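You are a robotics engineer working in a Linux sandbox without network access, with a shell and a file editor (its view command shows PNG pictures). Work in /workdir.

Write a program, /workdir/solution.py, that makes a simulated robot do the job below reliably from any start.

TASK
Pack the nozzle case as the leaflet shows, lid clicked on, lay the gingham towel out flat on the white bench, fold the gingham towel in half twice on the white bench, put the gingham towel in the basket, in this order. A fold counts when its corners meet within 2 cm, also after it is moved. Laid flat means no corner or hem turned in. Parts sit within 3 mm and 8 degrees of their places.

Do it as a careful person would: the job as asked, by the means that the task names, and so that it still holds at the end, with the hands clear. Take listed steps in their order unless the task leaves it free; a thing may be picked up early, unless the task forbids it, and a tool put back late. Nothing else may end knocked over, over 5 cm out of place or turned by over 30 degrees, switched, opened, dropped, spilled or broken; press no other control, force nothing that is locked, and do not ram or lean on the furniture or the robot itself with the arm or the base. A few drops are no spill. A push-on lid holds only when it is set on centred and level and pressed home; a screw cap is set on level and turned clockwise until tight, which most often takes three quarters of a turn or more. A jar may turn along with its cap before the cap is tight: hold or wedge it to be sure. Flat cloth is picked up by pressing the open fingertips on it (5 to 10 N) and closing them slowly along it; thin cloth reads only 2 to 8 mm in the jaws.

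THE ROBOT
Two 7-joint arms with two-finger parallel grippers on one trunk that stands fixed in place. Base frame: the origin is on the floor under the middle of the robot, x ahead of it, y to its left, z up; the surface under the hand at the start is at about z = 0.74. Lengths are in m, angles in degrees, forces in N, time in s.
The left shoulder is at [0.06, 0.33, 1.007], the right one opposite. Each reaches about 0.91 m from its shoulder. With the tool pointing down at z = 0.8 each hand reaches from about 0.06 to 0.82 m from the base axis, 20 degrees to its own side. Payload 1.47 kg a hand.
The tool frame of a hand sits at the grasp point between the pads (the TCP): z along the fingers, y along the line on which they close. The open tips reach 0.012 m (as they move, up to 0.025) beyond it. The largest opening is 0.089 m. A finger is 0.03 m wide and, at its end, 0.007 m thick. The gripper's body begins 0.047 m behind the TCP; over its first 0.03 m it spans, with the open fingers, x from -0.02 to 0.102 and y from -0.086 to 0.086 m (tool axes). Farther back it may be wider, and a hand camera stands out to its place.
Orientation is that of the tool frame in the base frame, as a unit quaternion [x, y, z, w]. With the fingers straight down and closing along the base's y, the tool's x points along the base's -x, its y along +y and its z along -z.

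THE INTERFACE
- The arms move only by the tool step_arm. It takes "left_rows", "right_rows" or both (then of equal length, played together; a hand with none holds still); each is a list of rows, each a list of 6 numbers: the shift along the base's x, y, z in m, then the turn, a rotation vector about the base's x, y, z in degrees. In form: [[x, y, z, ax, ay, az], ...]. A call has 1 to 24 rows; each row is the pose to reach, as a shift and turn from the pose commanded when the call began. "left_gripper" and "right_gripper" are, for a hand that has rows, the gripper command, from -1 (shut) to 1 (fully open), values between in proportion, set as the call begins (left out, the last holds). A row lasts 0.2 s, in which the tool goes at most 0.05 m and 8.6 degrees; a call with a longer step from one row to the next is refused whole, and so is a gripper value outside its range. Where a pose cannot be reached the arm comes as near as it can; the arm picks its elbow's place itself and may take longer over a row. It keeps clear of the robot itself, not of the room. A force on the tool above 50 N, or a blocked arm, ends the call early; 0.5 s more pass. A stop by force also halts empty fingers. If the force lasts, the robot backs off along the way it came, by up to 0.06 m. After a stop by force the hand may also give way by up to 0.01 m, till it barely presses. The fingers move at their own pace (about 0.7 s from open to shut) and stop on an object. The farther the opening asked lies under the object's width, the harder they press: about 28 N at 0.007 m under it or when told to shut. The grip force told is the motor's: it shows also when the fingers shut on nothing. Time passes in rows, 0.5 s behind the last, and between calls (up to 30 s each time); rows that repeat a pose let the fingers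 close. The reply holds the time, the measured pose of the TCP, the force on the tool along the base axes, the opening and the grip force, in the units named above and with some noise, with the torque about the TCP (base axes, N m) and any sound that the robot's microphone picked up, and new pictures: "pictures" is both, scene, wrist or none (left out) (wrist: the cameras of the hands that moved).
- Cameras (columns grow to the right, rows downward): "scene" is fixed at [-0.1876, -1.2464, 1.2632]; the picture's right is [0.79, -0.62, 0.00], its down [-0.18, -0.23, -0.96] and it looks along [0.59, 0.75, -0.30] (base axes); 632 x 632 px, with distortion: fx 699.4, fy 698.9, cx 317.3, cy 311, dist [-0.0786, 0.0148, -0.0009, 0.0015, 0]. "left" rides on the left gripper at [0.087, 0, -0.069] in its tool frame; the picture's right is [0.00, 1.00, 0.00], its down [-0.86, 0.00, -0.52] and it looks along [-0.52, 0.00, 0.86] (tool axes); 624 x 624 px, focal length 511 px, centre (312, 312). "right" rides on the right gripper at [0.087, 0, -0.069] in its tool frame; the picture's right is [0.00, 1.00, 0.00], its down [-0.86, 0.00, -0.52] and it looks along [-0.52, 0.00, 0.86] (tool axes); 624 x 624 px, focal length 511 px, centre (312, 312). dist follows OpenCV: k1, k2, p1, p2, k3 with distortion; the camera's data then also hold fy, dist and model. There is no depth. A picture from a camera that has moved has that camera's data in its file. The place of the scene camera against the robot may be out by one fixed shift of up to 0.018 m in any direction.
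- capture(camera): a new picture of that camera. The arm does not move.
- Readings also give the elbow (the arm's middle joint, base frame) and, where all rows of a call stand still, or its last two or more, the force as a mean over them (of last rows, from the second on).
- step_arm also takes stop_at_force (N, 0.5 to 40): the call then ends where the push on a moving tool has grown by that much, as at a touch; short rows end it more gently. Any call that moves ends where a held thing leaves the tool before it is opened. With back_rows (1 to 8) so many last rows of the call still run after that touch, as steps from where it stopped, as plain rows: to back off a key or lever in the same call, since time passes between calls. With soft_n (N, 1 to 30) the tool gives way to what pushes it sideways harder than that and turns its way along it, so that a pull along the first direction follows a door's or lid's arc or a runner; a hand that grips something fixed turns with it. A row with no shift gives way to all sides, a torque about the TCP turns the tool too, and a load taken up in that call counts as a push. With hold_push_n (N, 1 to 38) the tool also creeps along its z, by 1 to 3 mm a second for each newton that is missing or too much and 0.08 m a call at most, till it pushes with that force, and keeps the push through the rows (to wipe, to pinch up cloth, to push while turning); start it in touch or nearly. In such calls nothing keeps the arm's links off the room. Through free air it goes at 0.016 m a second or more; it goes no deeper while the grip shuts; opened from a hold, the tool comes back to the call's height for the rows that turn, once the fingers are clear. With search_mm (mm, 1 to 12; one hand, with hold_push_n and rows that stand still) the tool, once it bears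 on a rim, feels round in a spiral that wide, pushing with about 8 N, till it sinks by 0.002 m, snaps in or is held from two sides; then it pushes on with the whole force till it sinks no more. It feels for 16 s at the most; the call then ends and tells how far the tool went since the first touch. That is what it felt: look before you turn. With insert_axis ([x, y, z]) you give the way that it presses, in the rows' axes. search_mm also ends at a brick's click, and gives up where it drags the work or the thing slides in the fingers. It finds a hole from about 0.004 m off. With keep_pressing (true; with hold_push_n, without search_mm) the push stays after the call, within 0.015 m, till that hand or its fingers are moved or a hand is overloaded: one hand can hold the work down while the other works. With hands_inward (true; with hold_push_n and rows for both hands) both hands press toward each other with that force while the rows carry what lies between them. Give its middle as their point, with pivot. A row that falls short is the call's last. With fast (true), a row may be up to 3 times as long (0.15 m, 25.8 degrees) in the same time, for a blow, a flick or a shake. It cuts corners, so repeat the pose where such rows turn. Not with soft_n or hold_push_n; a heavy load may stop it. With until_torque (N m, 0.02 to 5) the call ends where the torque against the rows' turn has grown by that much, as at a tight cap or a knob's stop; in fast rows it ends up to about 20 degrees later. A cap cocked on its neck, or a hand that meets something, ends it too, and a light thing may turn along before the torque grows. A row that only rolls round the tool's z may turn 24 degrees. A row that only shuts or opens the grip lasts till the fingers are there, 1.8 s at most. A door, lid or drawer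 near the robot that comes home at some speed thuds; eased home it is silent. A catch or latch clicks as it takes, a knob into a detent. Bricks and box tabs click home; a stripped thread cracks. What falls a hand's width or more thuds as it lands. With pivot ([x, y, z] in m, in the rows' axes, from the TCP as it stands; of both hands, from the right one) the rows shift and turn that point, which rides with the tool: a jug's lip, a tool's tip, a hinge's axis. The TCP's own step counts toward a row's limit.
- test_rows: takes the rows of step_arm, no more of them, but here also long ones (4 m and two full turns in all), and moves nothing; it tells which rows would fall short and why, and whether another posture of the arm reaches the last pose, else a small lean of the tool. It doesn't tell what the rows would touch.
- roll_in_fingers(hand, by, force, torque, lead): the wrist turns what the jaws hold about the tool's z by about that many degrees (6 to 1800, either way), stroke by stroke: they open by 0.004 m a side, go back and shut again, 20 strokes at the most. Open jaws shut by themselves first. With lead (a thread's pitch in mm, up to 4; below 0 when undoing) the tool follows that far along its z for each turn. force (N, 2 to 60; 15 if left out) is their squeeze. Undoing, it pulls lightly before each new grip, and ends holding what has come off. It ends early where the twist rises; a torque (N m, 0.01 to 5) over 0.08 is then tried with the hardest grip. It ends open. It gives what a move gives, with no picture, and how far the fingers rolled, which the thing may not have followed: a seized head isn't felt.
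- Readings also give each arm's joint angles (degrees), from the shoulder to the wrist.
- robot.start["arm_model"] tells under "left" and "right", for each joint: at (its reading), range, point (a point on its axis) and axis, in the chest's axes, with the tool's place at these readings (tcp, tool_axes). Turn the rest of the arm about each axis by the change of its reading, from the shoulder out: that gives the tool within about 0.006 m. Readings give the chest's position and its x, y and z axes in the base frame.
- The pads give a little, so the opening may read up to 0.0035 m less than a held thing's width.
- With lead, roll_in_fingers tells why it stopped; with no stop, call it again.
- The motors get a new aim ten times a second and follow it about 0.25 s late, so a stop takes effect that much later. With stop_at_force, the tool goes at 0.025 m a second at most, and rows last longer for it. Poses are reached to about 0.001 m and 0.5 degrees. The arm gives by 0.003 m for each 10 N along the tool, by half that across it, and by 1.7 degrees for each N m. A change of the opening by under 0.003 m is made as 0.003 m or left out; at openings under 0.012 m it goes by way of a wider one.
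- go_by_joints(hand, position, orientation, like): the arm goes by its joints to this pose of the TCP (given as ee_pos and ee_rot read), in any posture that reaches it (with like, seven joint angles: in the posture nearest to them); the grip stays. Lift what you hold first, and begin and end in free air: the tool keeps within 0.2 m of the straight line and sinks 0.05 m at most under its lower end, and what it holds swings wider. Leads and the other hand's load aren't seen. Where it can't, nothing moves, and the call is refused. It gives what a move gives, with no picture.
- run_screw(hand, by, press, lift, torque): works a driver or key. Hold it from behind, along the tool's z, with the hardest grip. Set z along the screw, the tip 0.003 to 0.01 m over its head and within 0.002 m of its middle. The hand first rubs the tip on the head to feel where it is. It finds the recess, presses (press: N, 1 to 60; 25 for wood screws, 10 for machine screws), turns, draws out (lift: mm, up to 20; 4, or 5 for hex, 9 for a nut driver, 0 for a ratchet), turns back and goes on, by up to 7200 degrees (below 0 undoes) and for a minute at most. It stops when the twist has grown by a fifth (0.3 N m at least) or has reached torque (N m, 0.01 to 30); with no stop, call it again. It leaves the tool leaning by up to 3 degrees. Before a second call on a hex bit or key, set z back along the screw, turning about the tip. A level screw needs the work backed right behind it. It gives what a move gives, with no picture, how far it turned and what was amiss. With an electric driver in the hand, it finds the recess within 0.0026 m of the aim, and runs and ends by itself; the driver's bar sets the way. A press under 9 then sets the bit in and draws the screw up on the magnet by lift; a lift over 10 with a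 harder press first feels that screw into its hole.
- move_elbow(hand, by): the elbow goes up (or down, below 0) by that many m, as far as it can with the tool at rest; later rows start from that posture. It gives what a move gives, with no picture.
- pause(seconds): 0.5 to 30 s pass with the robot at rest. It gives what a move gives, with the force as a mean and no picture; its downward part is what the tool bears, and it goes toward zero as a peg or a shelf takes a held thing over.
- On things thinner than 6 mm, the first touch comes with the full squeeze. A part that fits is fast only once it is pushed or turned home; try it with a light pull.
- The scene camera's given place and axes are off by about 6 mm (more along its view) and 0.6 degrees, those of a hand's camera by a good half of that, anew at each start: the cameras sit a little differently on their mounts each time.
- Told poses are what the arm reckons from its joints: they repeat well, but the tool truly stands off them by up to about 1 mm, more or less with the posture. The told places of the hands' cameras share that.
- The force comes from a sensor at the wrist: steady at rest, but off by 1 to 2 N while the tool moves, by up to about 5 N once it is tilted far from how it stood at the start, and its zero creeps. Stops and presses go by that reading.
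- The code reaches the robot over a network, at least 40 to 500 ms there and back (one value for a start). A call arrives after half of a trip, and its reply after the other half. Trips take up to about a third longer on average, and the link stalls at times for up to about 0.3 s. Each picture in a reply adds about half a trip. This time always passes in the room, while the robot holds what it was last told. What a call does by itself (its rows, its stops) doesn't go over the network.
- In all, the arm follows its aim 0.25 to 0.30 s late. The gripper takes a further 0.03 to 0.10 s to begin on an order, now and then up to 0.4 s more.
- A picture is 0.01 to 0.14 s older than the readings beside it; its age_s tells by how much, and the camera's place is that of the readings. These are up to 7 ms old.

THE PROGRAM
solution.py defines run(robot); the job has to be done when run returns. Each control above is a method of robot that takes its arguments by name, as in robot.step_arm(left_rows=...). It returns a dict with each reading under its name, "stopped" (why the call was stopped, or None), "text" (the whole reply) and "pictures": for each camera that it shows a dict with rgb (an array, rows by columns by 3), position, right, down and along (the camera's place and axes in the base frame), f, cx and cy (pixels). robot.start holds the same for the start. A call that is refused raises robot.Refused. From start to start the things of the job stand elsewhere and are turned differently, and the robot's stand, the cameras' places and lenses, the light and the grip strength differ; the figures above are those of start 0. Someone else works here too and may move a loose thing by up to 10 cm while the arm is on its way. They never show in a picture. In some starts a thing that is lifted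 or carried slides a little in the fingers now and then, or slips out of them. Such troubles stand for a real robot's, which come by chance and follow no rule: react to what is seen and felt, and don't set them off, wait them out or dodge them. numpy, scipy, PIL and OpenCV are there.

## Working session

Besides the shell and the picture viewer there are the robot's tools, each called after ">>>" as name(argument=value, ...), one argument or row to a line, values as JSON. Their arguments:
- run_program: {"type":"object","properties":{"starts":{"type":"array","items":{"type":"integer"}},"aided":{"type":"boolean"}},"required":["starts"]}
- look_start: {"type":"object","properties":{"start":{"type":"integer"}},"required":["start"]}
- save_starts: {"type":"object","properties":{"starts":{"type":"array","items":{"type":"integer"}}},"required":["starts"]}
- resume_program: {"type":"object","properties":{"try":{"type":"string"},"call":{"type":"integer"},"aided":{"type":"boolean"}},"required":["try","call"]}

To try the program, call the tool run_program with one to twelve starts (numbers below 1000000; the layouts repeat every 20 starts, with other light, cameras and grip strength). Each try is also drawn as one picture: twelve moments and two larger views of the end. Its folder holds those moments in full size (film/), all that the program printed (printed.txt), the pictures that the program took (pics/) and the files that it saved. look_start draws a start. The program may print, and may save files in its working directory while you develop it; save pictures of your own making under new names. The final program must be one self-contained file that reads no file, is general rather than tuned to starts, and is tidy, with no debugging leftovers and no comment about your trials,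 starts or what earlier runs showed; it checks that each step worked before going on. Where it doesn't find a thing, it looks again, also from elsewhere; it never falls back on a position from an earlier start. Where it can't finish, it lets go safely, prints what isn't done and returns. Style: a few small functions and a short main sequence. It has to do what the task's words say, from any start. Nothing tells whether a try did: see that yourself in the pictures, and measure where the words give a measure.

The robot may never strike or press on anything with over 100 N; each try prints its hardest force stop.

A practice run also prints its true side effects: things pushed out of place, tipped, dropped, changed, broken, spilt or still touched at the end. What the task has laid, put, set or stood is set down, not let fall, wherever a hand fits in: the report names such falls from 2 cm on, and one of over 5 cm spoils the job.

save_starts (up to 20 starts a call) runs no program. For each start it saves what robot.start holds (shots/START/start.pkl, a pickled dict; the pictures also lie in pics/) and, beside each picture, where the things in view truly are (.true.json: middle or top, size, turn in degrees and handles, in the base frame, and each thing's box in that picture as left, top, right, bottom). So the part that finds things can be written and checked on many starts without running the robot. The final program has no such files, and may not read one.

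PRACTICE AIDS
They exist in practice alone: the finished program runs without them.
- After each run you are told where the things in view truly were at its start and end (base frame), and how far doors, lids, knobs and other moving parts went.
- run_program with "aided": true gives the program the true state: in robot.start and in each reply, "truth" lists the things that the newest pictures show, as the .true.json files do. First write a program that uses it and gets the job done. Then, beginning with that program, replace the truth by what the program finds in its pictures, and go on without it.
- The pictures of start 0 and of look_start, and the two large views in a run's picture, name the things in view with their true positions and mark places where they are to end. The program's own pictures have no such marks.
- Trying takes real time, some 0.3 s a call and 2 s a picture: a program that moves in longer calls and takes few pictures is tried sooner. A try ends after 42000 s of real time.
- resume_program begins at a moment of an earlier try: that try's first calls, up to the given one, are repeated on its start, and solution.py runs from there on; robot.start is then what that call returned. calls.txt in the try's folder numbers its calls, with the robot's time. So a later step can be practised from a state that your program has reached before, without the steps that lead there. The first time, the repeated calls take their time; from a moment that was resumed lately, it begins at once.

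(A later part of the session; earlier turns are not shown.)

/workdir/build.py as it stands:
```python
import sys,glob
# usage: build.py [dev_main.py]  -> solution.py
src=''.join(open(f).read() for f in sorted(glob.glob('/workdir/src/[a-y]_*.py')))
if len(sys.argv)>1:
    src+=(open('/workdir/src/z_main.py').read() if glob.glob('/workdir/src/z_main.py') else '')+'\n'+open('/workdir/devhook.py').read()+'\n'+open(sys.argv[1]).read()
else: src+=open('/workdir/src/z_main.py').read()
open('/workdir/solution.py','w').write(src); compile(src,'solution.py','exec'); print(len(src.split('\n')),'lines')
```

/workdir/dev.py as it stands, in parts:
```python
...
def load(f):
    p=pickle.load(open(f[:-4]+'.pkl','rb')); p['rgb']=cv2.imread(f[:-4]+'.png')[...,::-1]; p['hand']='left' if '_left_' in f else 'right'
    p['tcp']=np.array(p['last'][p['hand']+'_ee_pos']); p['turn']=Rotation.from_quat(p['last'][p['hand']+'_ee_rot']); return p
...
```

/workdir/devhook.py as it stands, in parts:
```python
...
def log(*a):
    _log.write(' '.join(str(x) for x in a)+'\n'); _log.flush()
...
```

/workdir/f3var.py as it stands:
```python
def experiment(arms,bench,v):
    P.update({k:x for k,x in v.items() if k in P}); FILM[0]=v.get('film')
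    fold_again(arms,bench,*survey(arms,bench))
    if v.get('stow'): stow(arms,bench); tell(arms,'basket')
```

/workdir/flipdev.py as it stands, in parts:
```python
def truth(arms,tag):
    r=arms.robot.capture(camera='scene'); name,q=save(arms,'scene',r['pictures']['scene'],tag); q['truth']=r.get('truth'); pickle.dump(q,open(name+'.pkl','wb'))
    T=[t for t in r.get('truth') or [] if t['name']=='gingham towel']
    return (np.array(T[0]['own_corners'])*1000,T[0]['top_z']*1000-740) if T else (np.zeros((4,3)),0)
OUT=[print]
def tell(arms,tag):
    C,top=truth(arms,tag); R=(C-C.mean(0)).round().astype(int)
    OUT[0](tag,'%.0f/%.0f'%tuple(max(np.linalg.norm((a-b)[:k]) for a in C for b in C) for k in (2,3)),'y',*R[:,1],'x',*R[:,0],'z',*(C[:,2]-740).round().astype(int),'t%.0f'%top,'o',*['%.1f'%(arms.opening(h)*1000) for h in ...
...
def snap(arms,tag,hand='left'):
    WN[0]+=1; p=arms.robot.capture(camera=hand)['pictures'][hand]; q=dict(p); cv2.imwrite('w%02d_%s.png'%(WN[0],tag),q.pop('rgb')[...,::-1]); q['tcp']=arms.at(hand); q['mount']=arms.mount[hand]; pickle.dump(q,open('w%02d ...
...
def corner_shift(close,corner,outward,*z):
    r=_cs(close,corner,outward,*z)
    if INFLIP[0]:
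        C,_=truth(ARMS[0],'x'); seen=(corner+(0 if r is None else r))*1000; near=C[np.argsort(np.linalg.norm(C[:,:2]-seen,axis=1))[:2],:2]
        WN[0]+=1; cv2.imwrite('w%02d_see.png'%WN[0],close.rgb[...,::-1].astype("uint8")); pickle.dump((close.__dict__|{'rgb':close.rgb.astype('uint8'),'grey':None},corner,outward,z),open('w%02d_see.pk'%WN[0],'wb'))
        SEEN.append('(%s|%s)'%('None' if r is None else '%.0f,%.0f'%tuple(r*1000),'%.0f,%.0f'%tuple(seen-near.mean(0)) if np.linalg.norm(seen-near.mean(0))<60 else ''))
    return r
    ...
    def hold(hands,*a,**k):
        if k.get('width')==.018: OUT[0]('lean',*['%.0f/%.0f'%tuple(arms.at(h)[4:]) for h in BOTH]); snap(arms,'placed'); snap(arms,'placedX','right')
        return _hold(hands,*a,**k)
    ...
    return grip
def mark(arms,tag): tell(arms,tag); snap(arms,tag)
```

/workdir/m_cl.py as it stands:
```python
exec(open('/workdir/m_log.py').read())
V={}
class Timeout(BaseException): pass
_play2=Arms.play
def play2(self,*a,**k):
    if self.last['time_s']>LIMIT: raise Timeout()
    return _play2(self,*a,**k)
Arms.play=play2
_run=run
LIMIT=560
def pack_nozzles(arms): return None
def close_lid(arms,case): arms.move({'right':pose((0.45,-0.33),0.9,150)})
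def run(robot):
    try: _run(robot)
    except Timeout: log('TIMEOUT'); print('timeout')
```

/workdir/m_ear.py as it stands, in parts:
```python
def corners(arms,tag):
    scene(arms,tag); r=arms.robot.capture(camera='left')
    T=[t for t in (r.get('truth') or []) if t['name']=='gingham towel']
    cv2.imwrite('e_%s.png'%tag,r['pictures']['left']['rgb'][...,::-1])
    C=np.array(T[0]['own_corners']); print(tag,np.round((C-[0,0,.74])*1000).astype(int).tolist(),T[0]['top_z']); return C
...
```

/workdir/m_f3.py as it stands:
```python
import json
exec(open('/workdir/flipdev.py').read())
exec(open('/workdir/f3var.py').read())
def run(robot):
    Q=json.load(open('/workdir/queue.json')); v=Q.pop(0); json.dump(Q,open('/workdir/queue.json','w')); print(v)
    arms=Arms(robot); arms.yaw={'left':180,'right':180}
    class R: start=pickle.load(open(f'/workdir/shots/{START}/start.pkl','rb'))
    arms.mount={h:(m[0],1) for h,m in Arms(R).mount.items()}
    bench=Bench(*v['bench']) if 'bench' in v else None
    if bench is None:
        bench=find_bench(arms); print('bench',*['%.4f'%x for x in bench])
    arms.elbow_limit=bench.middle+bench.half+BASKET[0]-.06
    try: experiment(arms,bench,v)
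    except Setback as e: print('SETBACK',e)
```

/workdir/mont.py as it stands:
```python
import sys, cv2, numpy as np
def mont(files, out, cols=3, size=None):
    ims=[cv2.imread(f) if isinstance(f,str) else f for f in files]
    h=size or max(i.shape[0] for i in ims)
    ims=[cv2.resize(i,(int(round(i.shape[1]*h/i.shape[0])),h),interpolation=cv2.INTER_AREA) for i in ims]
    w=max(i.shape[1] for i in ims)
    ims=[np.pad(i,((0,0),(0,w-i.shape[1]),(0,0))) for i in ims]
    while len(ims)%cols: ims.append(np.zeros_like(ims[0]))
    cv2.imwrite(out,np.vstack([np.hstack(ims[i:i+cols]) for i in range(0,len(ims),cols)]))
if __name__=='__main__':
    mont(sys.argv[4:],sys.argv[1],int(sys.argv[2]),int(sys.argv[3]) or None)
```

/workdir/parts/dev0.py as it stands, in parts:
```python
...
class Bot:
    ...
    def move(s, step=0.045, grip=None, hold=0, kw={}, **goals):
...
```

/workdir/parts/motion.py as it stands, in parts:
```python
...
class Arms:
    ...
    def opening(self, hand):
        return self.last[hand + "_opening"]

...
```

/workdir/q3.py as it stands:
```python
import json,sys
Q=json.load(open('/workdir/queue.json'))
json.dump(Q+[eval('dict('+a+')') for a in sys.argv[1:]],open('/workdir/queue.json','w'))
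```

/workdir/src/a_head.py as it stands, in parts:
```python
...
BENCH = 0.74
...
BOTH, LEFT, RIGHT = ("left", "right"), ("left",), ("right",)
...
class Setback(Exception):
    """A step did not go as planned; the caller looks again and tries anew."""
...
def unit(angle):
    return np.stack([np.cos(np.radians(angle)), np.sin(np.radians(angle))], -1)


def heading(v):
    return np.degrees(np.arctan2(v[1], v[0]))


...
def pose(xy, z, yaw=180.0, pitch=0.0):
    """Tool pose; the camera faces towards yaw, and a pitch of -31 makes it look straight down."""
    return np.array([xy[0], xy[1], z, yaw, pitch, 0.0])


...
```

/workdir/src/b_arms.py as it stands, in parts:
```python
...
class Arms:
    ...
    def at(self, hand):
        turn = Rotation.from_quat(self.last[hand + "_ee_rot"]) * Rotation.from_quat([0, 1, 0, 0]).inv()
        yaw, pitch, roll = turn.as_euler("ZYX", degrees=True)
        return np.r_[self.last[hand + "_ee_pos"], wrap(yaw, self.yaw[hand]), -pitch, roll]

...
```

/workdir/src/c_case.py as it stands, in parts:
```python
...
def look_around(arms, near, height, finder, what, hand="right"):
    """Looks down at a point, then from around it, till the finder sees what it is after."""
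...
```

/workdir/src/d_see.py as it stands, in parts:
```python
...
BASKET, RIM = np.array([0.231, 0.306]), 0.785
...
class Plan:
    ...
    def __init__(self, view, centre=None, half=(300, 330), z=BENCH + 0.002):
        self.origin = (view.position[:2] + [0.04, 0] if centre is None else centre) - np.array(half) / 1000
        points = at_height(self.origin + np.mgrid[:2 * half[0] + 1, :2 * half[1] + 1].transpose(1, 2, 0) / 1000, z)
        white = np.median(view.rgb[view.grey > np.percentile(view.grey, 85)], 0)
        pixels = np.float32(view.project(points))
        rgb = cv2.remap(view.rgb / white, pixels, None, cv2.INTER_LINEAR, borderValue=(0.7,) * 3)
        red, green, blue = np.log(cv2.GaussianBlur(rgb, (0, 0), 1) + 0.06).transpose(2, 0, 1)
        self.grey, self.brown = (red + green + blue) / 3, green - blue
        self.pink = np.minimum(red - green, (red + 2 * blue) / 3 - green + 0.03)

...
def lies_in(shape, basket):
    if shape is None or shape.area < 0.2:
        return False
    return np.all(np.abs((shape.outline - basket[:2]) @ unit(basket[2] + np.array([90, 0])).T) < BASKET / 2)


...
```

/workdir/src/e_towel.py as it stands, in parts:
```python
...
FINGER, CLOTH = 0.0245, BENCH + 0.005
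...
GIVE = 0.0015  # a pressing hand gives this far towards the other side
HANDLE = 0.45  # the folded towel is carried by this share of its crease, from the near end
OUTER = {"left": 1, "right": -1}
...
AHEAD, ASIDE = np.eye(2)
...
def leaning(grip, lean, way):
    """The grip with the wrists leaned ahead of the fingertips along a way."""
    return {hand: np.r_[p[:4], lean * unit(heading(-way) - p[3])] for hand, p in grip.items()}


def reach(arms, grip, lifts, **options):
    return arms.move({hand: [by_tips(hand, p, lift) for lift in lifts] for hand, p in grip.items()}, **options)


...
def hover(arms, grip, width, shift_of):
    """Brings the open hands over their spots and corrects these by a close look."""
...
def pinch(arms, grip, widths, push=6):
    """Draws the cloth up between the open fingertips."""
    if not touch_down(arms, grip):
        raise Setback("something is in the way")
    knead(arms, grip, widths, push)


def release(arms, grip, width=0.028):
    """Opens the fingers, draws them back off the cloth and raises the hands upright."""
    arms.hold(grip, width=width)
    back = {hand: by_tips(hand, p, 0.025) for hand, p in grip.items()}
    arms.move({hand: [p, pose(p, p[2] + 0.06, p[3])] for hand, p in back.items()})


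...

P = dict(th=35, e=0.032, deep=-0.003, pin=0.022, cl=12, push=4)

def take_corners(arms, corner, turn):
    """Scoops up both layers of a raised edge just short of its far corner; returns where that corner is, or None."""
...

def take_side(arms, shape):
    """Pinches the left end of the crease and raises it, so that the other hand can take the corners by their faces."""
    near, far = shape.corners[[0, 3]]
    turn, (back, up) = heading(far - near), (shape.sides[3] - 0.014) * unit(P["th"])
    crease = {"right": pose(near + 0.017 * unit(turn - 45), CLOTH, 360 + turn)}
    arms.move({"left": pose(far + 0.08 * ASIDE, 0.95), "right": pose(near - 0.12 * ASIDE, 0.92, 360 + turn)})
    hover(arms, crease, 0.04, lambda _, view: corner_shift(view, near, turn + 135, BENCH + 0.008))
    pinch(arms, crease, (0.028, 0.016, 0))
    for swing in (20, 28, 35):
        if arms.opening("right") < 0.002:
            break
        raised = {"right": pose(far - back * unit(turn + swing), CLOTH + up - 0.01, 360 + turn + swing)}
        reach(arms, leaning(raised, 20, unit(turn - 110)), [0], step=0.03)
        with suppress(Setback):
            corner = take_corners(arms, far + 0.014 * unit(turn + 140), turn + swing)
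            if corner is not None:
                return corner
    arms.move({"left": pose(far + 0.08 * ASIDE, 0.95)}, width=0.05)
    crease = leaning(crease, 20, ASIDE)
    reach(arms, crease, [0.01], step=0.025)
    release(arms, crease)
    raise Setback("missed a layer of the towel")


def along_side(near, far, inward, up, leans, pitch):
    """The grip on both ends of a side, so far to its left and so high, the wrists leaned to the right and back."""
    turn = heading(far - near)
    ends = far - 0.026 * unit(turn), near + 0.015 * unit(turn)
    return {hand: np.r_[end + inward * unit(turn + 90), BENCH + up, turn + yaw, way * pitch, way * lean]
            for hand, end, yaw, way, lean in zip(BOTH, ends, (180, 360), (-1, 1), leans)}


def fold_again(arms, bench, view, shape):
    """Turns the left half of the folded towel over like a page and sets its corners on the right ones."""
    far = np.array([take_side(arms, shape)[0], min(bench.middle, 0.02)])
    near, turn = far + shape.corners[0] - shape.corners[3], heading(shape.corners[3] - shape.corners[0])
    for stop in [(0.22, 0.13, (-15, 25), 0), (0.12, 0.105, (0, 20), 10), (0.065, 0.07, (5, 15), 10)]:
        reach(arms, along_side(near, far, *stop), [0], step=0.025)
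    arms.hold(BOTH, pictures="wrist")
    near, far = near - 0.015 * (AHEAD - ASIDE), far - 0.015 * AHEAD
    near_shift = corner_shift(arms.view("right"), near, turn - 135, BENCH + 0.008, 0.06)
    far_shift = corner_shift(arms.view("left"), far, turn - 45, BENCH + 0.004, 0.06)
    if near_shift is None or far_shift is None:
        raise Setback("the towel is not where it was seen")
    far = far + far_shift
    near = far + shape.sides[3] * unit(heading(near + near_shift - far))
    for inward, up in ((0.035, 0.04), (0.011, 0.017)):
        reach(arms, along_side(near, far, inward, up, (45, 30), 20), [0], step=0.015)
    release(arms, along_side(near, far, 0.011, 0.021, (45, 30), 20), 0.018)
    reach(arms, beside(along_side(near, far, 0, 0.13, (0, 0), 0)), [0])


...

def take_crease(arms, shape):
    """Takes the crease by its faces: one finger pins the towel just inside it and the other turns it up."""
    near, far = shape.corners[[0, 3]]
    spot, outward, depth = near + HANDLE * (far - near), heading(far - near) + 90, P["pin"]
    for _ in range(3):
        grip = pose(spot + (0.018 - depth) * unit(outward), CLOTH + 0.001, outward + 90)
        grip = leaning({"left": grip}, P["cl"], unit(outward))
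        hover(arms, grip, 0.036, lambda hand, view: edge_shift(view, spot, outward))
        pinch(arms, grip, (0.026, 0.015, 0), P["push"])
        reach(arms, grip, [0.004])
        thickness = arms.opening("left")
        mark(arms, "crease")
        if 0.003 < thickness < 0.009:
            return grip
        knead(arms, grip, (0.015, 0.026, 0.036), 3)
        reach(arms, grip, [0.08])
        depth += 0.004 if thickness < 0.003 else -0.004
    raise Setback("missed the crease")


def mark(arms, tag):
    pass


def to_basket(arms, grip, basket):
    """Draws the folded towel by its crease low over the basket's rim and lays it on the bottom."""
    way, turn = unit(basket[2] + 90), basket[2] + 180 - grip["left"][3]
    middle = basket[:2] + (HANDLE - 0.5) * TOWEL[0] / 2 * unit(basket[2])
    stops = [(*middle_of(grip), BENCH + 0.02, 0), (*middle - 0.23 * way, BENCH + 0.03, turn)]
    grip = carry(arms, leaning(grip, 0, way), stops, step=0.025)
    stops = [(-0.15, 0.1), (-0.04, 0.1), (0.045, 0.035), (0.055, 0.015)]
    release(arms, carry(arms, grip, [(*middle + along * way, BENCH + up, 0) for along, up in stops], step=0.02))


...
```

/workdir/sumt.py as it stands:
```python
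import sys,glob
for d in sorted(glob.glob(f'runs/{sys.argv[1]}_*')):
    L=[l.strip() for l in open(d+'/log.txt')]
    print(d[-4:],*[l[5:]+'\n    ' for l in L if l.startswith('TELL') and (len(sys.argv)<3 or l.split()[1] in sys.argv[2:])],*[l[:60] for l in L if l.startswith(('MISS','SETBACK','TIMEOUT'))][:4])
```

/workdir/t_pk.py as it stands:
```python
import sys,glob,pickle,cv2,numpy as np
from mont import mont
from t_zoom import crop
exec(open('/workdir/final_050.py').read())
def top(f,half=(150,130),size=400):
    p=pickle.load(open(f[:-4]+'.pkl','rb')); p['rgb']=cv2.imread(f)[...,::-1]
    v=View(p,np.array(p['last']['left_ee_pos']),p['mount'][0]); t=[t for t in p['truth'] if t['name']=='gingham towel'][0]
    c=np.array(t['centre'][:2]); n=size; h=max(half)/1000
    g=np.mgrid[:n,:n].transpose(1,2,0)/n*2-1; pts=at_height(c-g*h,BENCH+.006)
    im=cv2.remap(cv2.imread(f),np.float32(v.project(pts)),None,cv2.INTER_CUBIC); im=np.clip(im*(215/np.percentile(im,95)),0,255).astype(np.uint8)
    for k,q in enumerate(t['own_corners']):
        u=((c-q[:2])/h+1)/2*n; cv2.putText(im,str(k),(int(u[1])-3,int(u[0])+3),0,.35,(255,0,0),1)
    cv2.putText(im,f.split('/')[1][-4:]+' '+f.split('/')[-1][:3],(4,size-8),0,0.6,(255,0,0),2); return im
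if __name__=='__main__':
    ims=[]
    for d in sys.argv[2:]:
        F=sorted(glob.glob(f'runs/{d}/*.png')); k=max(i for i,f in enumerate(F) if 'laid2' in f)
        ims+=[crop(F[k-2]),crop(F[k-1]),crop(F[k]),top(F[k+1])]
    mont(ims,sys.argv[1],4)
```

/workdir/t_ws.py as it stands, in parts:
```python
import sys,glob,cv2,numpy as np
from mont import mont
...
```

>>> resume_program(
  try="060_start1312",
  call=319,
  aided=true,
)

```text
start 1312: the program ran to its end; ended at 883 s after 271 calls; force stops 0; side effects: none; picture: runs/084_start1312/film.png
truly, at the start (base frame, m): nozzle case middle [0.605, -0.347, 0.76], turned -91.0 degrees; large piping nozzle middle [0.521, -0.281, 0.764], turned -91.0 degrees; large piping nozzle middle [0.455, -0.323, 0.764], turned -91.0 degrees; large piping nozzle middle [0.52, -0.367, 0.764], turned -91.0 degrees; large piping nozzle middle [0.454, -0.409, 0.764], turned -91.0 degrees; small piping nozzle middle [0.456, -0.28, 0.759], turned -91.0 degrees; small piping nozzle middle [0.52, -0.324, 0.759], turned -91.0 degrees; small piping nozzle middle [0.455, -0.366, 0.759], turned -91.0 degrees; small piping nozzle middle [0.519, -0.41, 0.759], turned -91.0 degrees; nozzle case lid middle [0.69, -0.348, 0.769], turned -91.0 degrees; gingham towel middle [0.554, -0.027, 0.762], its own corners [[0.541, -0.003, 0.741], [0.623, -0.15, 0.745], [0.474, -0.132, 0.741], [0.517, 0.143, 0.761]], 21% lying open; white bench top [0.696, -0.005, 0.74], turned -90.0 degrees; basket top [0.534, 0.402, 0.745], turned -83.0 degrees; draining tray middle [0.565, -0.346, 0.744], turned -91.0 degrees
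truly, at the end (base frame, m): nozzle case middle [0.612, -0.346, 0.76], turned -92.0 degrees; large piping nozzle middle [0.625, -0.291, 0.776], turned -92.0 degrees; large piping nozzle middle [0.623, -0.366, 0.776], turned -89.0 degrees; large piping nozzle middle [0.624, -0.327, 0.776], turned -90.0 degrees; large piping nozzle middle [0.622, -0.401, 0.776], turned -89.0 degrees; small piping nozzle middle [0.597, -0.364, 0.771], turned -89.0 degrees; small piping nozzle middle [0.598, -0.327, 0.771], turned -89.0 degrees; small piping nozzle middle [0.596, -0.4, 0.771], turned -100.0 degrees; small piping nozzle middle [0.6, -0.29, 0.771], turned -91.0 degrees; nozzle case lid middle [0.612, -0.346, 0.776], turned -92.0 degrees; gingham towel middle [0.486, 0.103, 0.744], its own corners [[0.595, 0.014, 0.749], [0.595, 0.048, 0.749], [0.592, 0.016, 0.741], [0.595, 0.014, 0.747]], 27% lying open; white bench top [0.696, -0.005, 0.74], turned -90.0 degrees; basket top [0.534, 0.402, 0.745], turned -83.0 degrees; draining tray middle [0.562, -0.346, 0.744], turned -91.0 degrees; basket middle [0.534, 0.402, 0.762], turned -83.0 degrees; nozzle leaflet middle [0.863, -0.004, 0.873], turned -85.0 degrees
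{'bench': [0.35, 0.0115, 0.255], 'stow': 1}
once 315/315 y 156 158 -157 -157 x 4 3 -5 -3 z 2 1 1 7 t12 o 88.8 88.8
shut -6,1,7 -10,2,2 o 2.4 7.3
lean -20/-45 20/30
seen (-7,-1|) (0,2|1,1) (-13,5|) (-13,-10|1,2)
laid 10/12 y -2 7 -1 -3 x 1 3 -3 0 z 9 8 1 7 t27 o 17.5 18.1
crease 12/14 y -3 8 -2 -4 x 0 2 -2 0 z 9 9 1 8 t28 o 1.1 88.8
crease 24/24 y -6 18 -4 -6 x 1 -1 -2 1 z 9 10 1 7 t34 o 1.9 88.8
crease 25/25 y -6 18 -4 -7 x 1 0 -2 1 z 9 10 1 7 t35 o 2.7 88.8
crease 30/30 y -7 22 -6 -8 x 1 0 -2 1 z 9 9 1 7 t37 o 2.4 88.8
crease 31/31 y -8 22 -6 -9 x 1 1 -2 1 z 9 9 1 7 t37 o 2.4 88.8
crease 31/31 y -8 22 -6 -8 x 1 1 -2 1 z 9 9 1 7 t37 o 2.4 88.8
crease 33/33 y -8 24 -7 -9 x 1 1 -2 1 z 9 9 1 8 t37 o 2.4 88.8
crease 33/33 y -9 24 -7 -9 x 1 1 -2 0 z 9 9 1 8 t37 o 2.4 88.8
crease 34/34 y -8 24 -6 -10 x 1 1 -2 1 z 9 9 1 7 t37 o 2.4 88.8
crease 34/34 y -9 25 -7 -9 x 1 1 -2 1 z 9 9 1 8 t38 o 2.4 88.8
crease 34/34 y -9 25 -7 -9 x 1 1 -2 1 z 9 9 1 8 t38 o 2.4 88.8
crease 34/34 y -9 25 -7 -9 x 1 1 -2 1 z 9 9 1 7 t37 o 2.4 88.8
SETBACK the towel does not come along
```

```bash
cd /workdir
grep -n -A9 "edge_shift\|w0.036 " runs/084*/log.txt | cut -c1-140 | sed -n 1,12p; python3 t_ws.py 4 260 200,520,152,472 crease 084; python3 - <<'E'
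import cv2
im=cv2.imread('/workdir/v/a.png'); cv2.imwrite('/workdir/v/a.png',im[:260])
E
```

```text
45:    591.6 l[0.487, 0.1795, 0.8485]y176 F[0.4, 0.0, -0.3] o35.9 e[0.14, 0.3, 1.29] w0.036  
46-    593.4 l[0.4869, 0.1747, 0.8163]y175 F[0.6, 0.2, 0.0] o35.9 e[0.16, 0.29, 1.29]   
47-    596.0 l[0.4845, 0.1663, 0.7696]y175 F[0.5, 0.0, -0.2] o35.9 e[0.18, 0.28, 1.27]  {'stop_at_force': 4} 
48-    597.2 l[0.4847, 0.1658, 0.7682]y175 F[-3.6, 2.5, 7.4] o36.5 e[0.19, 0.27, 1.27]  {'hold_push_n': 4} 
49-    598.3 l[0.4847, 0.1656, 0.7678]y175 F[0.3, 1.3, 2.7] o25.7 e[0.19, 0.27, 1.27] w0.026 {'hold_push_n': 4} 
50-    599.7 l[0.4849, 0.1649, 0.7676]y175 F[-0.3, 0.2, 4.6] o15.1 e[0.19, 0.27, 1.27] w0.015 {'hold_push_n': 4} 
51-    605.6 l[0.4855, 0.1657, 0.7679]y175 F[0.4, 0.2, 4.1] o3.5 e[0.19, 0.28, 1.27] w0.000 {'hold_push_n': 4} 
52-    607.0 l[0.4841, 0.1662, 0.7727]y175 F[0.7, 0.1, 0.0] o1.1 e[0.18, 0.28, 1.27]   
53-    608.5 l[0.4846, 0.1656, 0.7703]y175 F[1.0, 0.6, 2.2] o1.1 e[0.19, 0.28, 1.27]  {'hold_push_n': 3} 
54-    609.6 l[0.4846, 0.1657, 0.7692]y175 F[0.3, 0.1, -0.1] o15.1 e[0.19, 0.28, 1.27] w0.015 {'hold_push_n': 3} 
--
56:    611.7 l[0.485, 0.1652, 0.7672]y175 F[-0.6, 0.4, 3.9] o36.5 e[0.19, 0.28, 1.27] w0.036 {'hold_push_n': 3} 
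```

View /workdir/v/a.png

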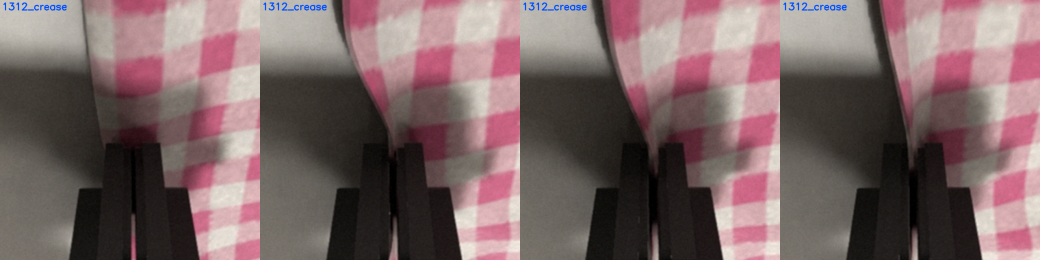

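```bash
cd /workdir && python3 - <<'E'
s=open('src/e_towel.py').read()
a=s.index('def take_side'); b=s.index('def along_side')
s=s[:a]+'''def pinch_near_end(arms, shape, inset, yaw):
    """The right hand pinches the near end of the towel's left side, with the left hand out of its way."""
    near, far = shape.corners[[0, 3]]
    turn = heading(far - near)
    grip = {"right": pose(near + inset * unit(turn - 45), CLOTH, yaw + turn)}
    arms.move({"left": pose(far + 0.08 * ASIDE, 0.95), "right": pose(near - 0.12 * ASIDE, 0.92, yaw + turn)})
    hover(arms, grip, 0.04, lambda _, view: corner_shift(view, near, turn + 135, BENCH + 0.008))
    pinch(arms, grip, (0.028, 0.016, 0))
    return grip


def raise_side(arms, shape, grip, slope, swing):
    """Raises the pinched end of the left side and swings it to the right, both about the far end."""
    near, far = shape.corners[[0, 3]]
    turn, (back, up) = heading(far - near), (shape.sides[3] - 0.014) * unit(slope)
    raised = pose(far - back * unit(turn + swing), BENCH + up - 0.005, grip["right"][3] + swing)
    reach(arms, leaning({"right": raised}, 20, unit(turn - 110)), [0], step=0.03)
    return raised


def give_up(arms, grip, why):
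    """The right hand lays the pinched end back where it took it, and both hands withdraw."""
    arms.move({"left": pose(arms.at("left")[:2] + 0.04 * ASIDE, 0.95)}, width=0.05)
    reach(arms, grip, [0.01], step=0.025)
    release(arms, grip)
    raise Setback(why)


def take_side(arms, shape):
    """Takes the left side of the once folded towel at both ends; returns where its far corner is."""
    far, turn = shape.corners[3], heading(shape.corners[3] - shape.corners[0])
    grip = pinch_near_end(arms, shape, 0.017, 360)
    for swing in (20, 28, 35):
        if arms.opening("right") > 0.002:
            raise_side(arms, shape, grip, P["th"], swing)
            with suppress(Setback):
                corner = take_corners(arms, far + 0.014 * unit(turn + 140), turn + swing)
                if corner is not None:
                    return corner
    give_up(arms, grip, "missed a layer of the towel")


'''+s[b:]
a=s.index('def take_crease'); b=s.index('def mark')
s=s[:a]+'''def take_crease(arms, shape):
    """The right hand raises the closed corner, so that the left one can take the crease by its faces, and lets go."""
    far, turn, slope, swing = shape.corners[3], heading(shape.corners[3] - shape.corners[0]), P["cs"], P["cw"]
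    corner = pinch_near_end(arms, shape, P["ci"], 405)
    mark(arms, "tip", "right")
    if arms.opening("right") < 0.002:
        give_up(arms, corner, "missed the corner")
    raised = raise_side(arms, shape, corner, slope, swing)
    edge = HANDLE * np.r_[far, BENCH] + (1 - HANDLE) * raised[:3]
    grip = {"left": np.r_[edge, 180 + turn + swing, P["cp"], P["cl"]]}
    reach(arms, grip, [0.08], width=0.06)
    mark(arms, "over")
    reach(arms, grip, [0.02])
    reach(arms, grip, [-P["cd"]], step=0.008, stop_at_force=4)
    mark(arms, "down")
    for width in (0.04, 0.02, 0):
        arms.hold(LEFT, width=width)
    mark(arms, "crease")
    if arms.opening("left") < 0.003:
        give_up(arms, corner, "missed the crease")
    span = np.linalg.norm(raised[:3] - edge) - 0.005
    grip = {"left": pose(edge, BENCH + 0.03, 180 + turn + swing)}
    level = leaning({"right": pose(edge[:2] - span * unit(turn + swing), BENCH + 0.045, raised[3])}, 30, unit(turn - 135))
    reach(arms, {**leaning(grip, 15, ASIDE), **level}, [0], step=0.02)
    release(arms, level)
    arms.move({"right": arms.at("right") + [0, -0.15, 0.03, -120, 0, 0]})
    mark(arms, "handed")
    return grip


'''+s[b:]
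s=s.replace('def mark(arms, tag):','def mark(arms, tag, hand="left"):').replace('pin=0.022, cl=12, push=4','ci=0.011, cs=30, cw=8, cp=25, cl=25, cd=0.025').replace('HANDLE = 0.45','HANDLE = 0.5')
open('src/e_towel.py','w').write(s)
s=open('flipdev.py').read()
s=s.replace("def mark(arms,tag): tell(arms,tag); snap(arms,tag)","def mark(arms,tag,hand='left'): tell(arms,tag) if tag not in ('down',) else truth(arms,tag); snap(arms,tag,hand)")
open('flipdev.py','w').write(s)
E
cat >> f3var.py <<'E'
_tk=take_crease; NT=[0]
def take_crease(arms,shape):
    NT[0]+=1
    if NT[0]>1: raise KeyError('second try')
    return _tk(arms,shape)
E
sed -i 's/except Setback as e: print/except (Setback,KeyError) as e: print/' m_f3.py
cat > t_st.py <<'E'
import cv2,glob,numpy as np,sys,pickle
from t_pk import top
# t_st.py RUN wristtags scenetags [ntop]: strip of wrist pictures, scene crops and the last top views
def norm(im): return np.clip(im*(215/np.percentile(im,96)),0,255).astype(np.uint8)
def sc(f,h=80):
    p=pickle.load(open(f[:-4]+'.pkl','rb')); im=cv2.imread(f); t=[t for t in p['truth'] or [] if t['name']=='gingham towel']
    if not t: return im
    q=(np.array(t[0]['centre'])+[0,0,.02]-p['position'])@np.array([p['right'],p['down'],p['along']]).T; c=p['f']*q[:2]/q[2]+[p['cx'],p['cy']]; s=300/2/h
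    return norm(cv2.warpAffine(im,np.array([[s,0,150-s*c[0]],[0,s,150-s*c[1]]]),(300,300),flags=cv2.INTER_CUBIC))
if __name__=='__main__':
  ims=[]
  for run in sys.argv[1].split(','):
   for d in sorted(glob.glob(f'runs/{run}*')):
    tag=lambda f:f.split('_')[-1][:-4]; n=len(ims)
    ims+=[norm(cv2.imread(f)[130:520,117:507]) for f in sorted(glob.glob(d+'/w*.png')) if tag(f) in sys.argv[2].split(',')]
    ims+=[sc(f) for f in sorted(glob.glob(d+'/[0-9]*_scene_*.png')) if tag(f) in sys.argv[3].split(',')]
    k=int(sys.argv[4]) if len(sys.argv)>4 else 1
    for f in sorted(glob.glob(d+'/[0-9]*_left_*.png'))[::-1][:k][::-1]:
        try: ims.append(top(f))
        except Exception: ims.append(cv2.imread(f))
    ims[n:]=[cv2.resize(i,(220,220),interpolation=cv2.INTER_AREA) for i in ims[n:]]
    if len(ims)>n: cv2.putText(ims[n],d[-4:],(3,14),0,.5,(255,0,0),1)
  c=6; ims+=[ims[0]*0]*(-len(ims)%c)
  cv2.imwrite('v/a.png',np.vstack([np.hstack(ims[i:i+c]) for i in range(0,len(ims),c)]))
E
echo '[]' > queue.json; python3 build.py m_f3.py && B="bench=(.35,.0115,.255)" && python3 q3.py "$B,stow=1"
```

```text
1233 lines
```

>>> resume_program(
  try="060_start1312",
  call=319,
  aided=true,
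)

```text
start 1312: the program ran to its end; ended at 655 s after 95 calls; force stops 0; side effects: none; picture: runs/085_start1312/film.png
truly, at the start (base frame, m): nozzle case middle [0.605, -0.347, 0.76], turned -91.0 degrees; large piping nozzle middle [0.521, -0.281, 0.764], turned -91.0 degrees; large piping nozzle middle [0.455, -0.323, 0.764], turned -91.0 degrees; large piping nozzle middle [0.52, -0.367, 0.764], turned -91.0 degrees; large piping nozzle middle [0.454, -0.409, 0.764], turned -91.0 degrees; small piping nozzle middle [0.456, -0.28, 0.759], turned -91.0 degrees; small piping nozzle middle [0.52, -0.324, 0.759], turned -91.0 degrees; small piping nozzle middle [0.455, -0.366, 0.759], turned -91.0 degrees; small piping nozzle middle [0.519, -0.41, 0.759], turned -91.0 degrees; nozzle case lid middle [0.69, -0.348, 0.769], turned -91.0 degrees; gingham towel middle [0.554, -0.027, 0.762], its own corners [[0.541, -0.003, 0.741], [0.623, -0.15, 0.745], [0.474, -0.132, 0.741], [0.517, 0.143, 0.761]], 21% lying open; white bench top [0.696, -0.005, 0.74], turned -90.0 degrees; basket top [0.534, 0.402, 0.745], turned -83.0 degrees; draining tray middle [0.565, -0.346, 0.744], turned -91.0 degrees
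truly, at the end (base frame, m): nozzle case middle [0.612, -0.346, 0.76], turned -92.0 degrees; large piping nozzle middle [0.625, -0.291, 0.776], turned -92.0 degrees; large piping nozzle middle [0.623, -0.366, 0.776], turned -89.0 degrees; large piping nozzle middle [0.624, -0.327, 0.776], turned -90.0 degrees; large piping nozzle middle [0.622, -0.401, 0.776], turned -89.0 degrees; small piping nozzle middle [0.597, -0.364, 0.771], turned -89.0 degrees; small piping nozzle middle [0.598, -0.327, 0.771], turned -89.0 degrees; small piping nozzle middle [0.596, -0.4, 0.771], turned -100.0 degrees; small piping nozzle middle [0.6, -0.29, 0.771], turned -91.0 degrees; nozzle case lid middle [0.612, -0.346, 0.776], turned -92.0 degrees; gingham towel middle [0.516, 0.42, 0.749], its own corners [[0.623, 0.337, 0.755], [0.631, 0.36, 0.753], [0.62, 0.339, 0.746], [0.623, 0.337, 0.752]], 26% lying open; white bench top [0.696, -0.005, 0.74], turned -90.0 degrees; basket top [0.534, 0.402, 0.745], turned -83.0 degrees; draining tray middle [0.562, -0.346, 0.744], turned -91.0 degrees; basket middle [0.534, 0.402, 0.762], turned -83.0 degrees; nozzle leaflet middle [0.863, -0.004, 0.873], turned -85.0 degrees
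{'bench': [0.35, 0.0115, 0.255], 'stow': 1}
once 315/315 y 156 158 -157 -157 x 4 3 -5 -3 z 2 1 1 7 t12 o 88.8 88.8
shut -6,1,7 -9,2,2 o 2.7 7.3
lean -20/-45 20/30
seen (-6,-0|) (-2,1|0,1) (-9,6|) (-8,-5|2,2)
laid 11/13 y -3 7 -2 -3 x 0 3 -3 0 z 9 8 1 7 t25 o 17.5 18.1
tip 10/12 y -3 7 -1 -3 x 0 3 -3 0 z 9 8 1 7 t23 o 88.3 2.4
over 11/12 y -3 6 0 -3 x -1 5 -3 -1 z 9 8 1 7 t109 o 60.5 2.4
crease 11/12 y -3 6 0 -3 x -1 5 -3 -1 z 9 8 1 7 t109 o 10.8 2.4
handed 11/12 y -3 6 -1 -3 x -2 4 -2 0 z 9 8 1 7 t66 o 10.8 28.4
SETBACK the towel does not lie folded on the bench or in the basket
```

```bash
cd /workdir && python3 t_st.py 085 tip,over,down,crease,handed tip,over,crease,handed 2
```

```text
(no output)
```

View /workdir/v/a.png

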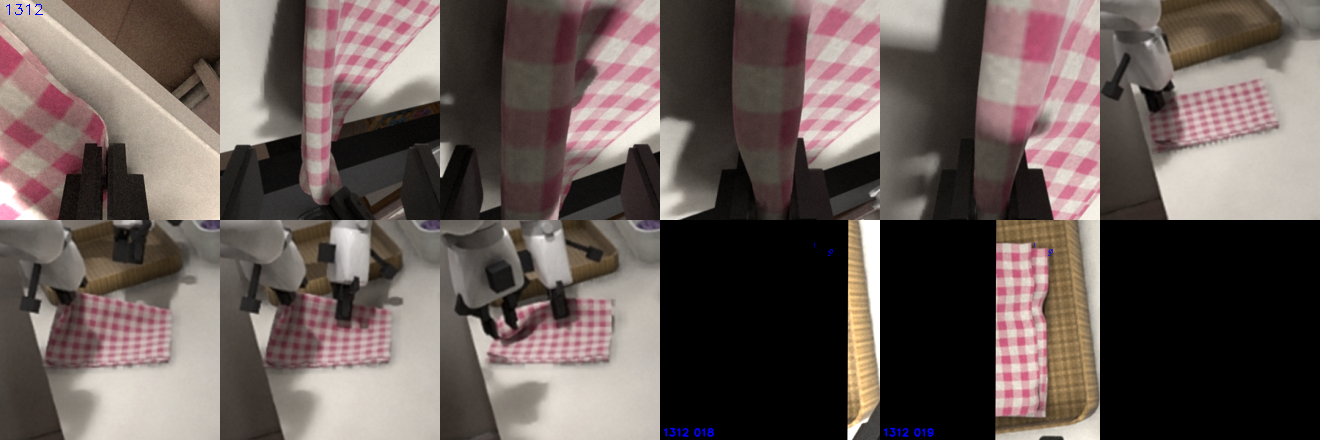

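```bash
cd /workdir
ls runs/085*/ | grep -v pkl | tr '\n' ' ' | cut -c1-700; python3 - <<'E'
import cv2,glob,numpy as np
from t_st import sc,norm
d=glob.glob('runs/085*')[0]
L=sorted(glob.glob(d+'/*look_around.png'))
ims=[cv2.resize(sc(glob.glob(d+'/*scene_handed.png')[0],60),(400,400)),cv2.resize(norm(cv2.imread(L[1])),(400,400)),cv2.resize(norm(cv2.imread(glob.glob(d+'/w*handed.png')[0])),(400,400))]
cv2.imwrite('v/a.png',np.hstack(ims))
E
grep -A16 "w0.020" runs/085*/log.txt | tail -17 | grep -v TRUE | cut -c1-170
```

```text
001_left_overview.png 002_scene_once.png 003_scene_x.png 004_scene_x.png 005_scene_shut.png 006_scene_x.png 007_scene_x.png 008_scene_laid.png 009_left_look_around.png 010_left_overview.png 011_scene_tip.png 012_scene_over.png 013_scene_down.png 014_scene_crease.png 015_scene_handed.png 016_left_look_around.png 017_left_overview.png 018_left_look_around.png 019_left_look_around.png calls.txt film film.png log.txt pics printed.txt solution.py w01_see.pk w01_see.png w02_see.pk w02_see.png w03_shut.pk w03_shut.png w04_see.pk w04_see.png w05_see.pk w05_see.png w06_placed.pk w06_placed.png w07_placedX.pk w07_placedX.png w08_tip.pk w08_tip.png w09_over.pk w09_over.png w10_down.pk w10_down.png w11_
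    615.3 l[0.5187, 0.1481, 0.7928]y185 F[0.6, -0.1, -0.1] o20.5 e[0.25, 0.29, 1.23] w0.020  
    616.4 l[0.5187, 0.1481, 0.7928]y185 F[0.5, -0.1, 0.0] o10.8 e[0.25, 0.29, 1.23] w0.000  
    618.1 l[0.5196, 0.1541, 0.7939]y184 F[0.5, 0.1, -0.3] o10.8 e[0.19, 0.28, 1.27] r[0.4047, 0.1312, 0.8066]y410 F[-0.1, 0.7, -0.1] o2.4 e[0.16, -0.2, 1.25]   
    619.1 r[0.4042, 0.1314, 0.8064]y410 F[0.0, 0.3, -0.1] o28.4 e[0.16, -0.2, 1.25] w0.028  
    621.1 r[0.3947, 0.1224, 0.8872]y410 F[0.2, 0.4, -0.1] o28.4 e[0.18, -0.22, 1.26]   
    626.2 r[0.3952, -0.0266, 0.9174]y290 F[-0.1, 0.3, 0.3] o28.4 e[0.1, -0.3, 1.3]   
    628.3 l[0.5653, 0.1754, 0.7946]y187 F[0.8, -0.1, 0.1] o11.6 e[0.22, 0.25, 1.25]   
    633.0 l[0.5304, 0.4579, 0.7808]y187 F[0.6, -0.9, 2.7] o3.5 e[0.22, 0.33, 1.26]   
    634.0 l[0.5295, 0.4582, 0.7796]y187 F[0.6, 0.3, -0.2] o27.5 e[0.22, 0.33, 1.26] w0.028  
    635.2 l[0.5298, 0.4576, 0.8641]y187 F[0.4, -0.1, -0.3] o27.5 e[0.17, 0.33, 1.28]   
    636.7 l[0.5302, 0.4578, 0.8646]y187 F[0.6, 0.0, -0.3] o88.3 e[0.17, 0.33, 1.28] w0.089  
    639.5 l[0.4814, 0.4014, 1.1551]y180 F[0.3, 0.1, -0.1] o88.3 e[-0.06, 0.37, 1.28]   
LOOK 016_left_look_around t= 640.4 real=651 mountq 1.00
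    644.5 l[0.4209, 0.0121, 1.1959]y180 F[0.5, 0.2, 0.1] o88.3 e[0.01, 0.31, 1.3] r[0.4701, -0.4485, 0.92]y180 F[-0.5, 0.4, 0.1] o88.8 e[0.08, -0.34, 1.3] w0.089  
LOOK 017_left_overview t= 646.3 real=657 mountq 1.00
    647.6 l[0.5105, 0.0106, 1.1372]y180 F[0.1, 0.1, 0.7] o88.8 e[0.08, 0.3, 1.3]   
```

View /workdir/v/a.png

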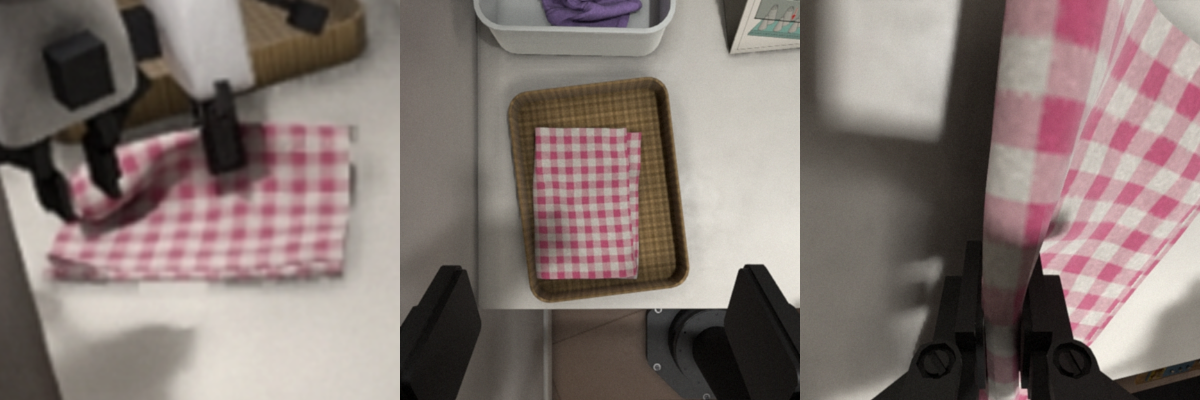

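```bash
cd /workdir && python3 - <<'E'
s=open('src/e_towel.py').read()
s=s.replace('((0.035, 0.04), (0.011, 0.017))','((0.03, 0.04), (P["inY"], 0.017))').replace('along_side(near, far, 0.011, 0.021','along_side(near, far, P["inY"], 0.021').replace('cw=8, cp=25, cl=25,','cw=0, cp=25, cl=30, inY=0.003,')
s=s.replace('''    level = leaning({"right": pose(edge[:2] - span * unit(turn + swing), BENCH + 0.045, raised[3])}, 30, unit(turn - 135))
    reach(arms, {**leaning(grip, 15, ASIDE), **level}, [0], step=0.02)''','''    level = leaning({"right": pose(edge[:2] - span * unit(turn + swing - 8), BENCH + 0.04, raised[3])}, 20, unit(turn - 170))
    reach(arms, {**leaning(grip, 25, ASIDE), **level}, [0], step=0.02)''')
s=s.replace('(0.045, 0.035), (0.055, 0.015)]','(0.035, 0.035), (0.045, 0.015)]')
open('src/e_towel.py','w').write(s)
s=open('src/d_see.py').read()
s=s.replace('.T) < BASKET / 2)','.T) < BASKET / 2 + 0.004)')
open('src/d_see.py','w').write(s)
E
cat >> flipdev.py <<'E'
_rel=release
def release(arms,grip,*a):
    if arms.at('left')[1]>.3 and len(grip)==1: OUT[0]('end o %.1f'%(arms.opening('left')*1000)); snap(arms,'end')
    _rel(arms,grip,*a)
E
echo '[]' > queue.json; python3 build.py m_f3.py && B="bench=(.35,.0115,.255)" && python3 q3.py "$B,stow=1"
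```

```text
1233 lines
```

>>> resume_program(
  try="060_start1312",
  call=319,
  aided=true,
)

```text
start 1312: the program ran to its end; ended at 647 s after 89 calls; force stops 0; side effects: none; picture: runs/086_start1312/film.png
truly, at the start (base frame, m): nozzle case middle [0.605, -0.347, 0.76], turned -91.0 degrees; large piping nozzle middle [0.521, -0.281, 0.764], turned -91.0 degrees; large piping nozzle middle [0.455, -0.323, 0.764], turned -91.0 degrees; large piping nozzle middle [0.52, -0.367, 0.764], turned -91.0 degrees; large piping nozzle middle [0.454, -0.409, 0.764], turned -91.0 degrees; small piping nozzle middle [0.456, -0.28, 0.759], turned -91.0 degrees; small piping nozzle middle [0.52, -0.324, 0.759], turned -91.0 degrees; small piping nozzle middle [0.455, -0.366, 0.759], turned -91.0 degrees; small piping nozzle middle [0.519, -0.41, 0.759], turned -91.0 degrees; nozzle case lid middle [0.69, -0.348, 0.769], turned -91.0 degrees; gingham towel middle [0.554, -0.027, 0.762], its own corners [[0.541, -0.003, 0.741], [0.623, -0.15, 0.745], [0.474, -0.132, 0.741], [0.517, 0.143, 0.761]], 21% lying open; white bench top [0.696, -0.005, 0.74], turned -90.0 degrees; basket top [0.534, 0.402, 0.745], turned -83.0 degrees; draining tray middle [0.565, -0.346, 0.744], turned -91.0 degrees
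truly, at the end (base frame, m): nozzle case middle [0.612, -0.346, 0.76], turned -92.0 degrees; large piping nozzle middle [0.625, -0.291, 0.776], turned -92.0 degrees; large piping nozzle middle [0.623, -0.366, 0.776], turned -89.0 degrees; large piping nozzle middle [0.624, -0.327, 0.776], turned -90.0 degrees; large piping nozzle middle [0.622, -0.401, 0.776], turned -89.0 degrees; small piping nozzle middle [0.597, -0.364, 0.771], turned -89.0 degrees; small piping nozzle middle [0.598, -0.327, 0.771], turned -89.0 degrees; small piping nozzle middle [0.596, -0.4, 0.771], turned -100.0 degrees; small piping nozzle middle [0.6, -0.29, 0.771], turned -91.0 degrees; nozzle case lid middle [0.612, -0.346, 0.776], turned -92.0 degrees; gingham towel middle [0.523, 0.413, 0.748], its own corners [[0.644, 0.346, 0.753], [0.644, 0.354, 0.753], [0.64, 0.35, 0.746], [0.641, 0.346, 0.751]], 26% lying open; white bench top [0.696, -0.005, 0.74], turned -90.0 degrees; basket top [0.534, 0.402, 0.745], turned -83.0 degrees; basket middle [0.534, 0.402, 0.762], turned -83.0 degrees; draining tray middle [0.562, -0.346, 0.744], turned -91.0 degrees
{'bench': [0.35, 0.0115, 0.255], 'stow': 1}
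once 315/315 y 156 158 -157 -157 x 4 3 -5 -3 z 2 1 1 7 t12 o 88.8 88.8
shut -5,3,8 -9,3,2 o 2.7 7.3
lean -20/-45 20/30
seen (-6,-1|) (-1,2|1,1) (-10,6|) (-9,-7|1,2)
laid 9/10 y -2 6 0 -3 x 2 2 -3 -1 z 9 8 1 6 t21 o 17.5 18.1
tip 9/11 y -2 6 0 -3 x 2 2 -4 0 z 9 8 1 6 t20 o 88.3 4.9
over 10/11 y -3 4 1 -3 x 0 5 -3 -2 z 8 8 1 6 t116 o 59.7 4.3
crease 8/11 y -3 4 2 -2 x 0 4 -4 -2 z 8 8 1 6 t116 o 4.3 4.3
handed 9/11 y -3 4 1 -2 x 0 4 -4 -2 z 8 8 1 6 t70 o 4.3 28.1
end o 4.3
basket 9/9 y -3 5 1 -3 x 2 2 -2 -1 z 13 13 6 11 t21 o 88.8 28.1
```

```bash
cd /workdir && python3 t_st.py 086 crease,handed,end crease,handed 1
```

```text
(no output)
```

View /workdir/v/a.png

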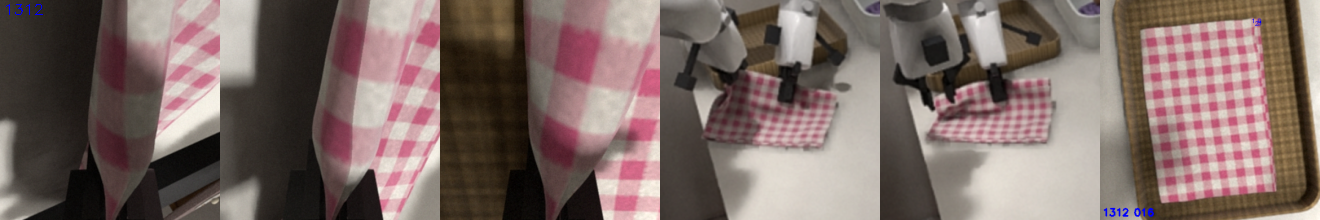

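```bash
cd /workdir
sed -i 's/(0.035, 0.035), (0.045, 0.015)\]/(0.028, 0.035), (0.038, 0.015)]/' src/e_towel.py
cat > m_p4.py <<'E'
exec(open('/workdir/m_cl.py').read())
exec(open('/workdir/flipdev.py').read())
OUT[0]=lambda *a: log('TELL',*a)
def mark(arms,tag,hand='left'):
    if tag in ('tip','crease','handed'): tell(arms,tag); snap(arms,tag,hand)
_stow=stow
def stow(arms,bench):
    _stow(arms,bench); tell(arms,'basket')
LIMIT=540
E
python3 build.py m_p4.py
```

```text
1228 lines
```

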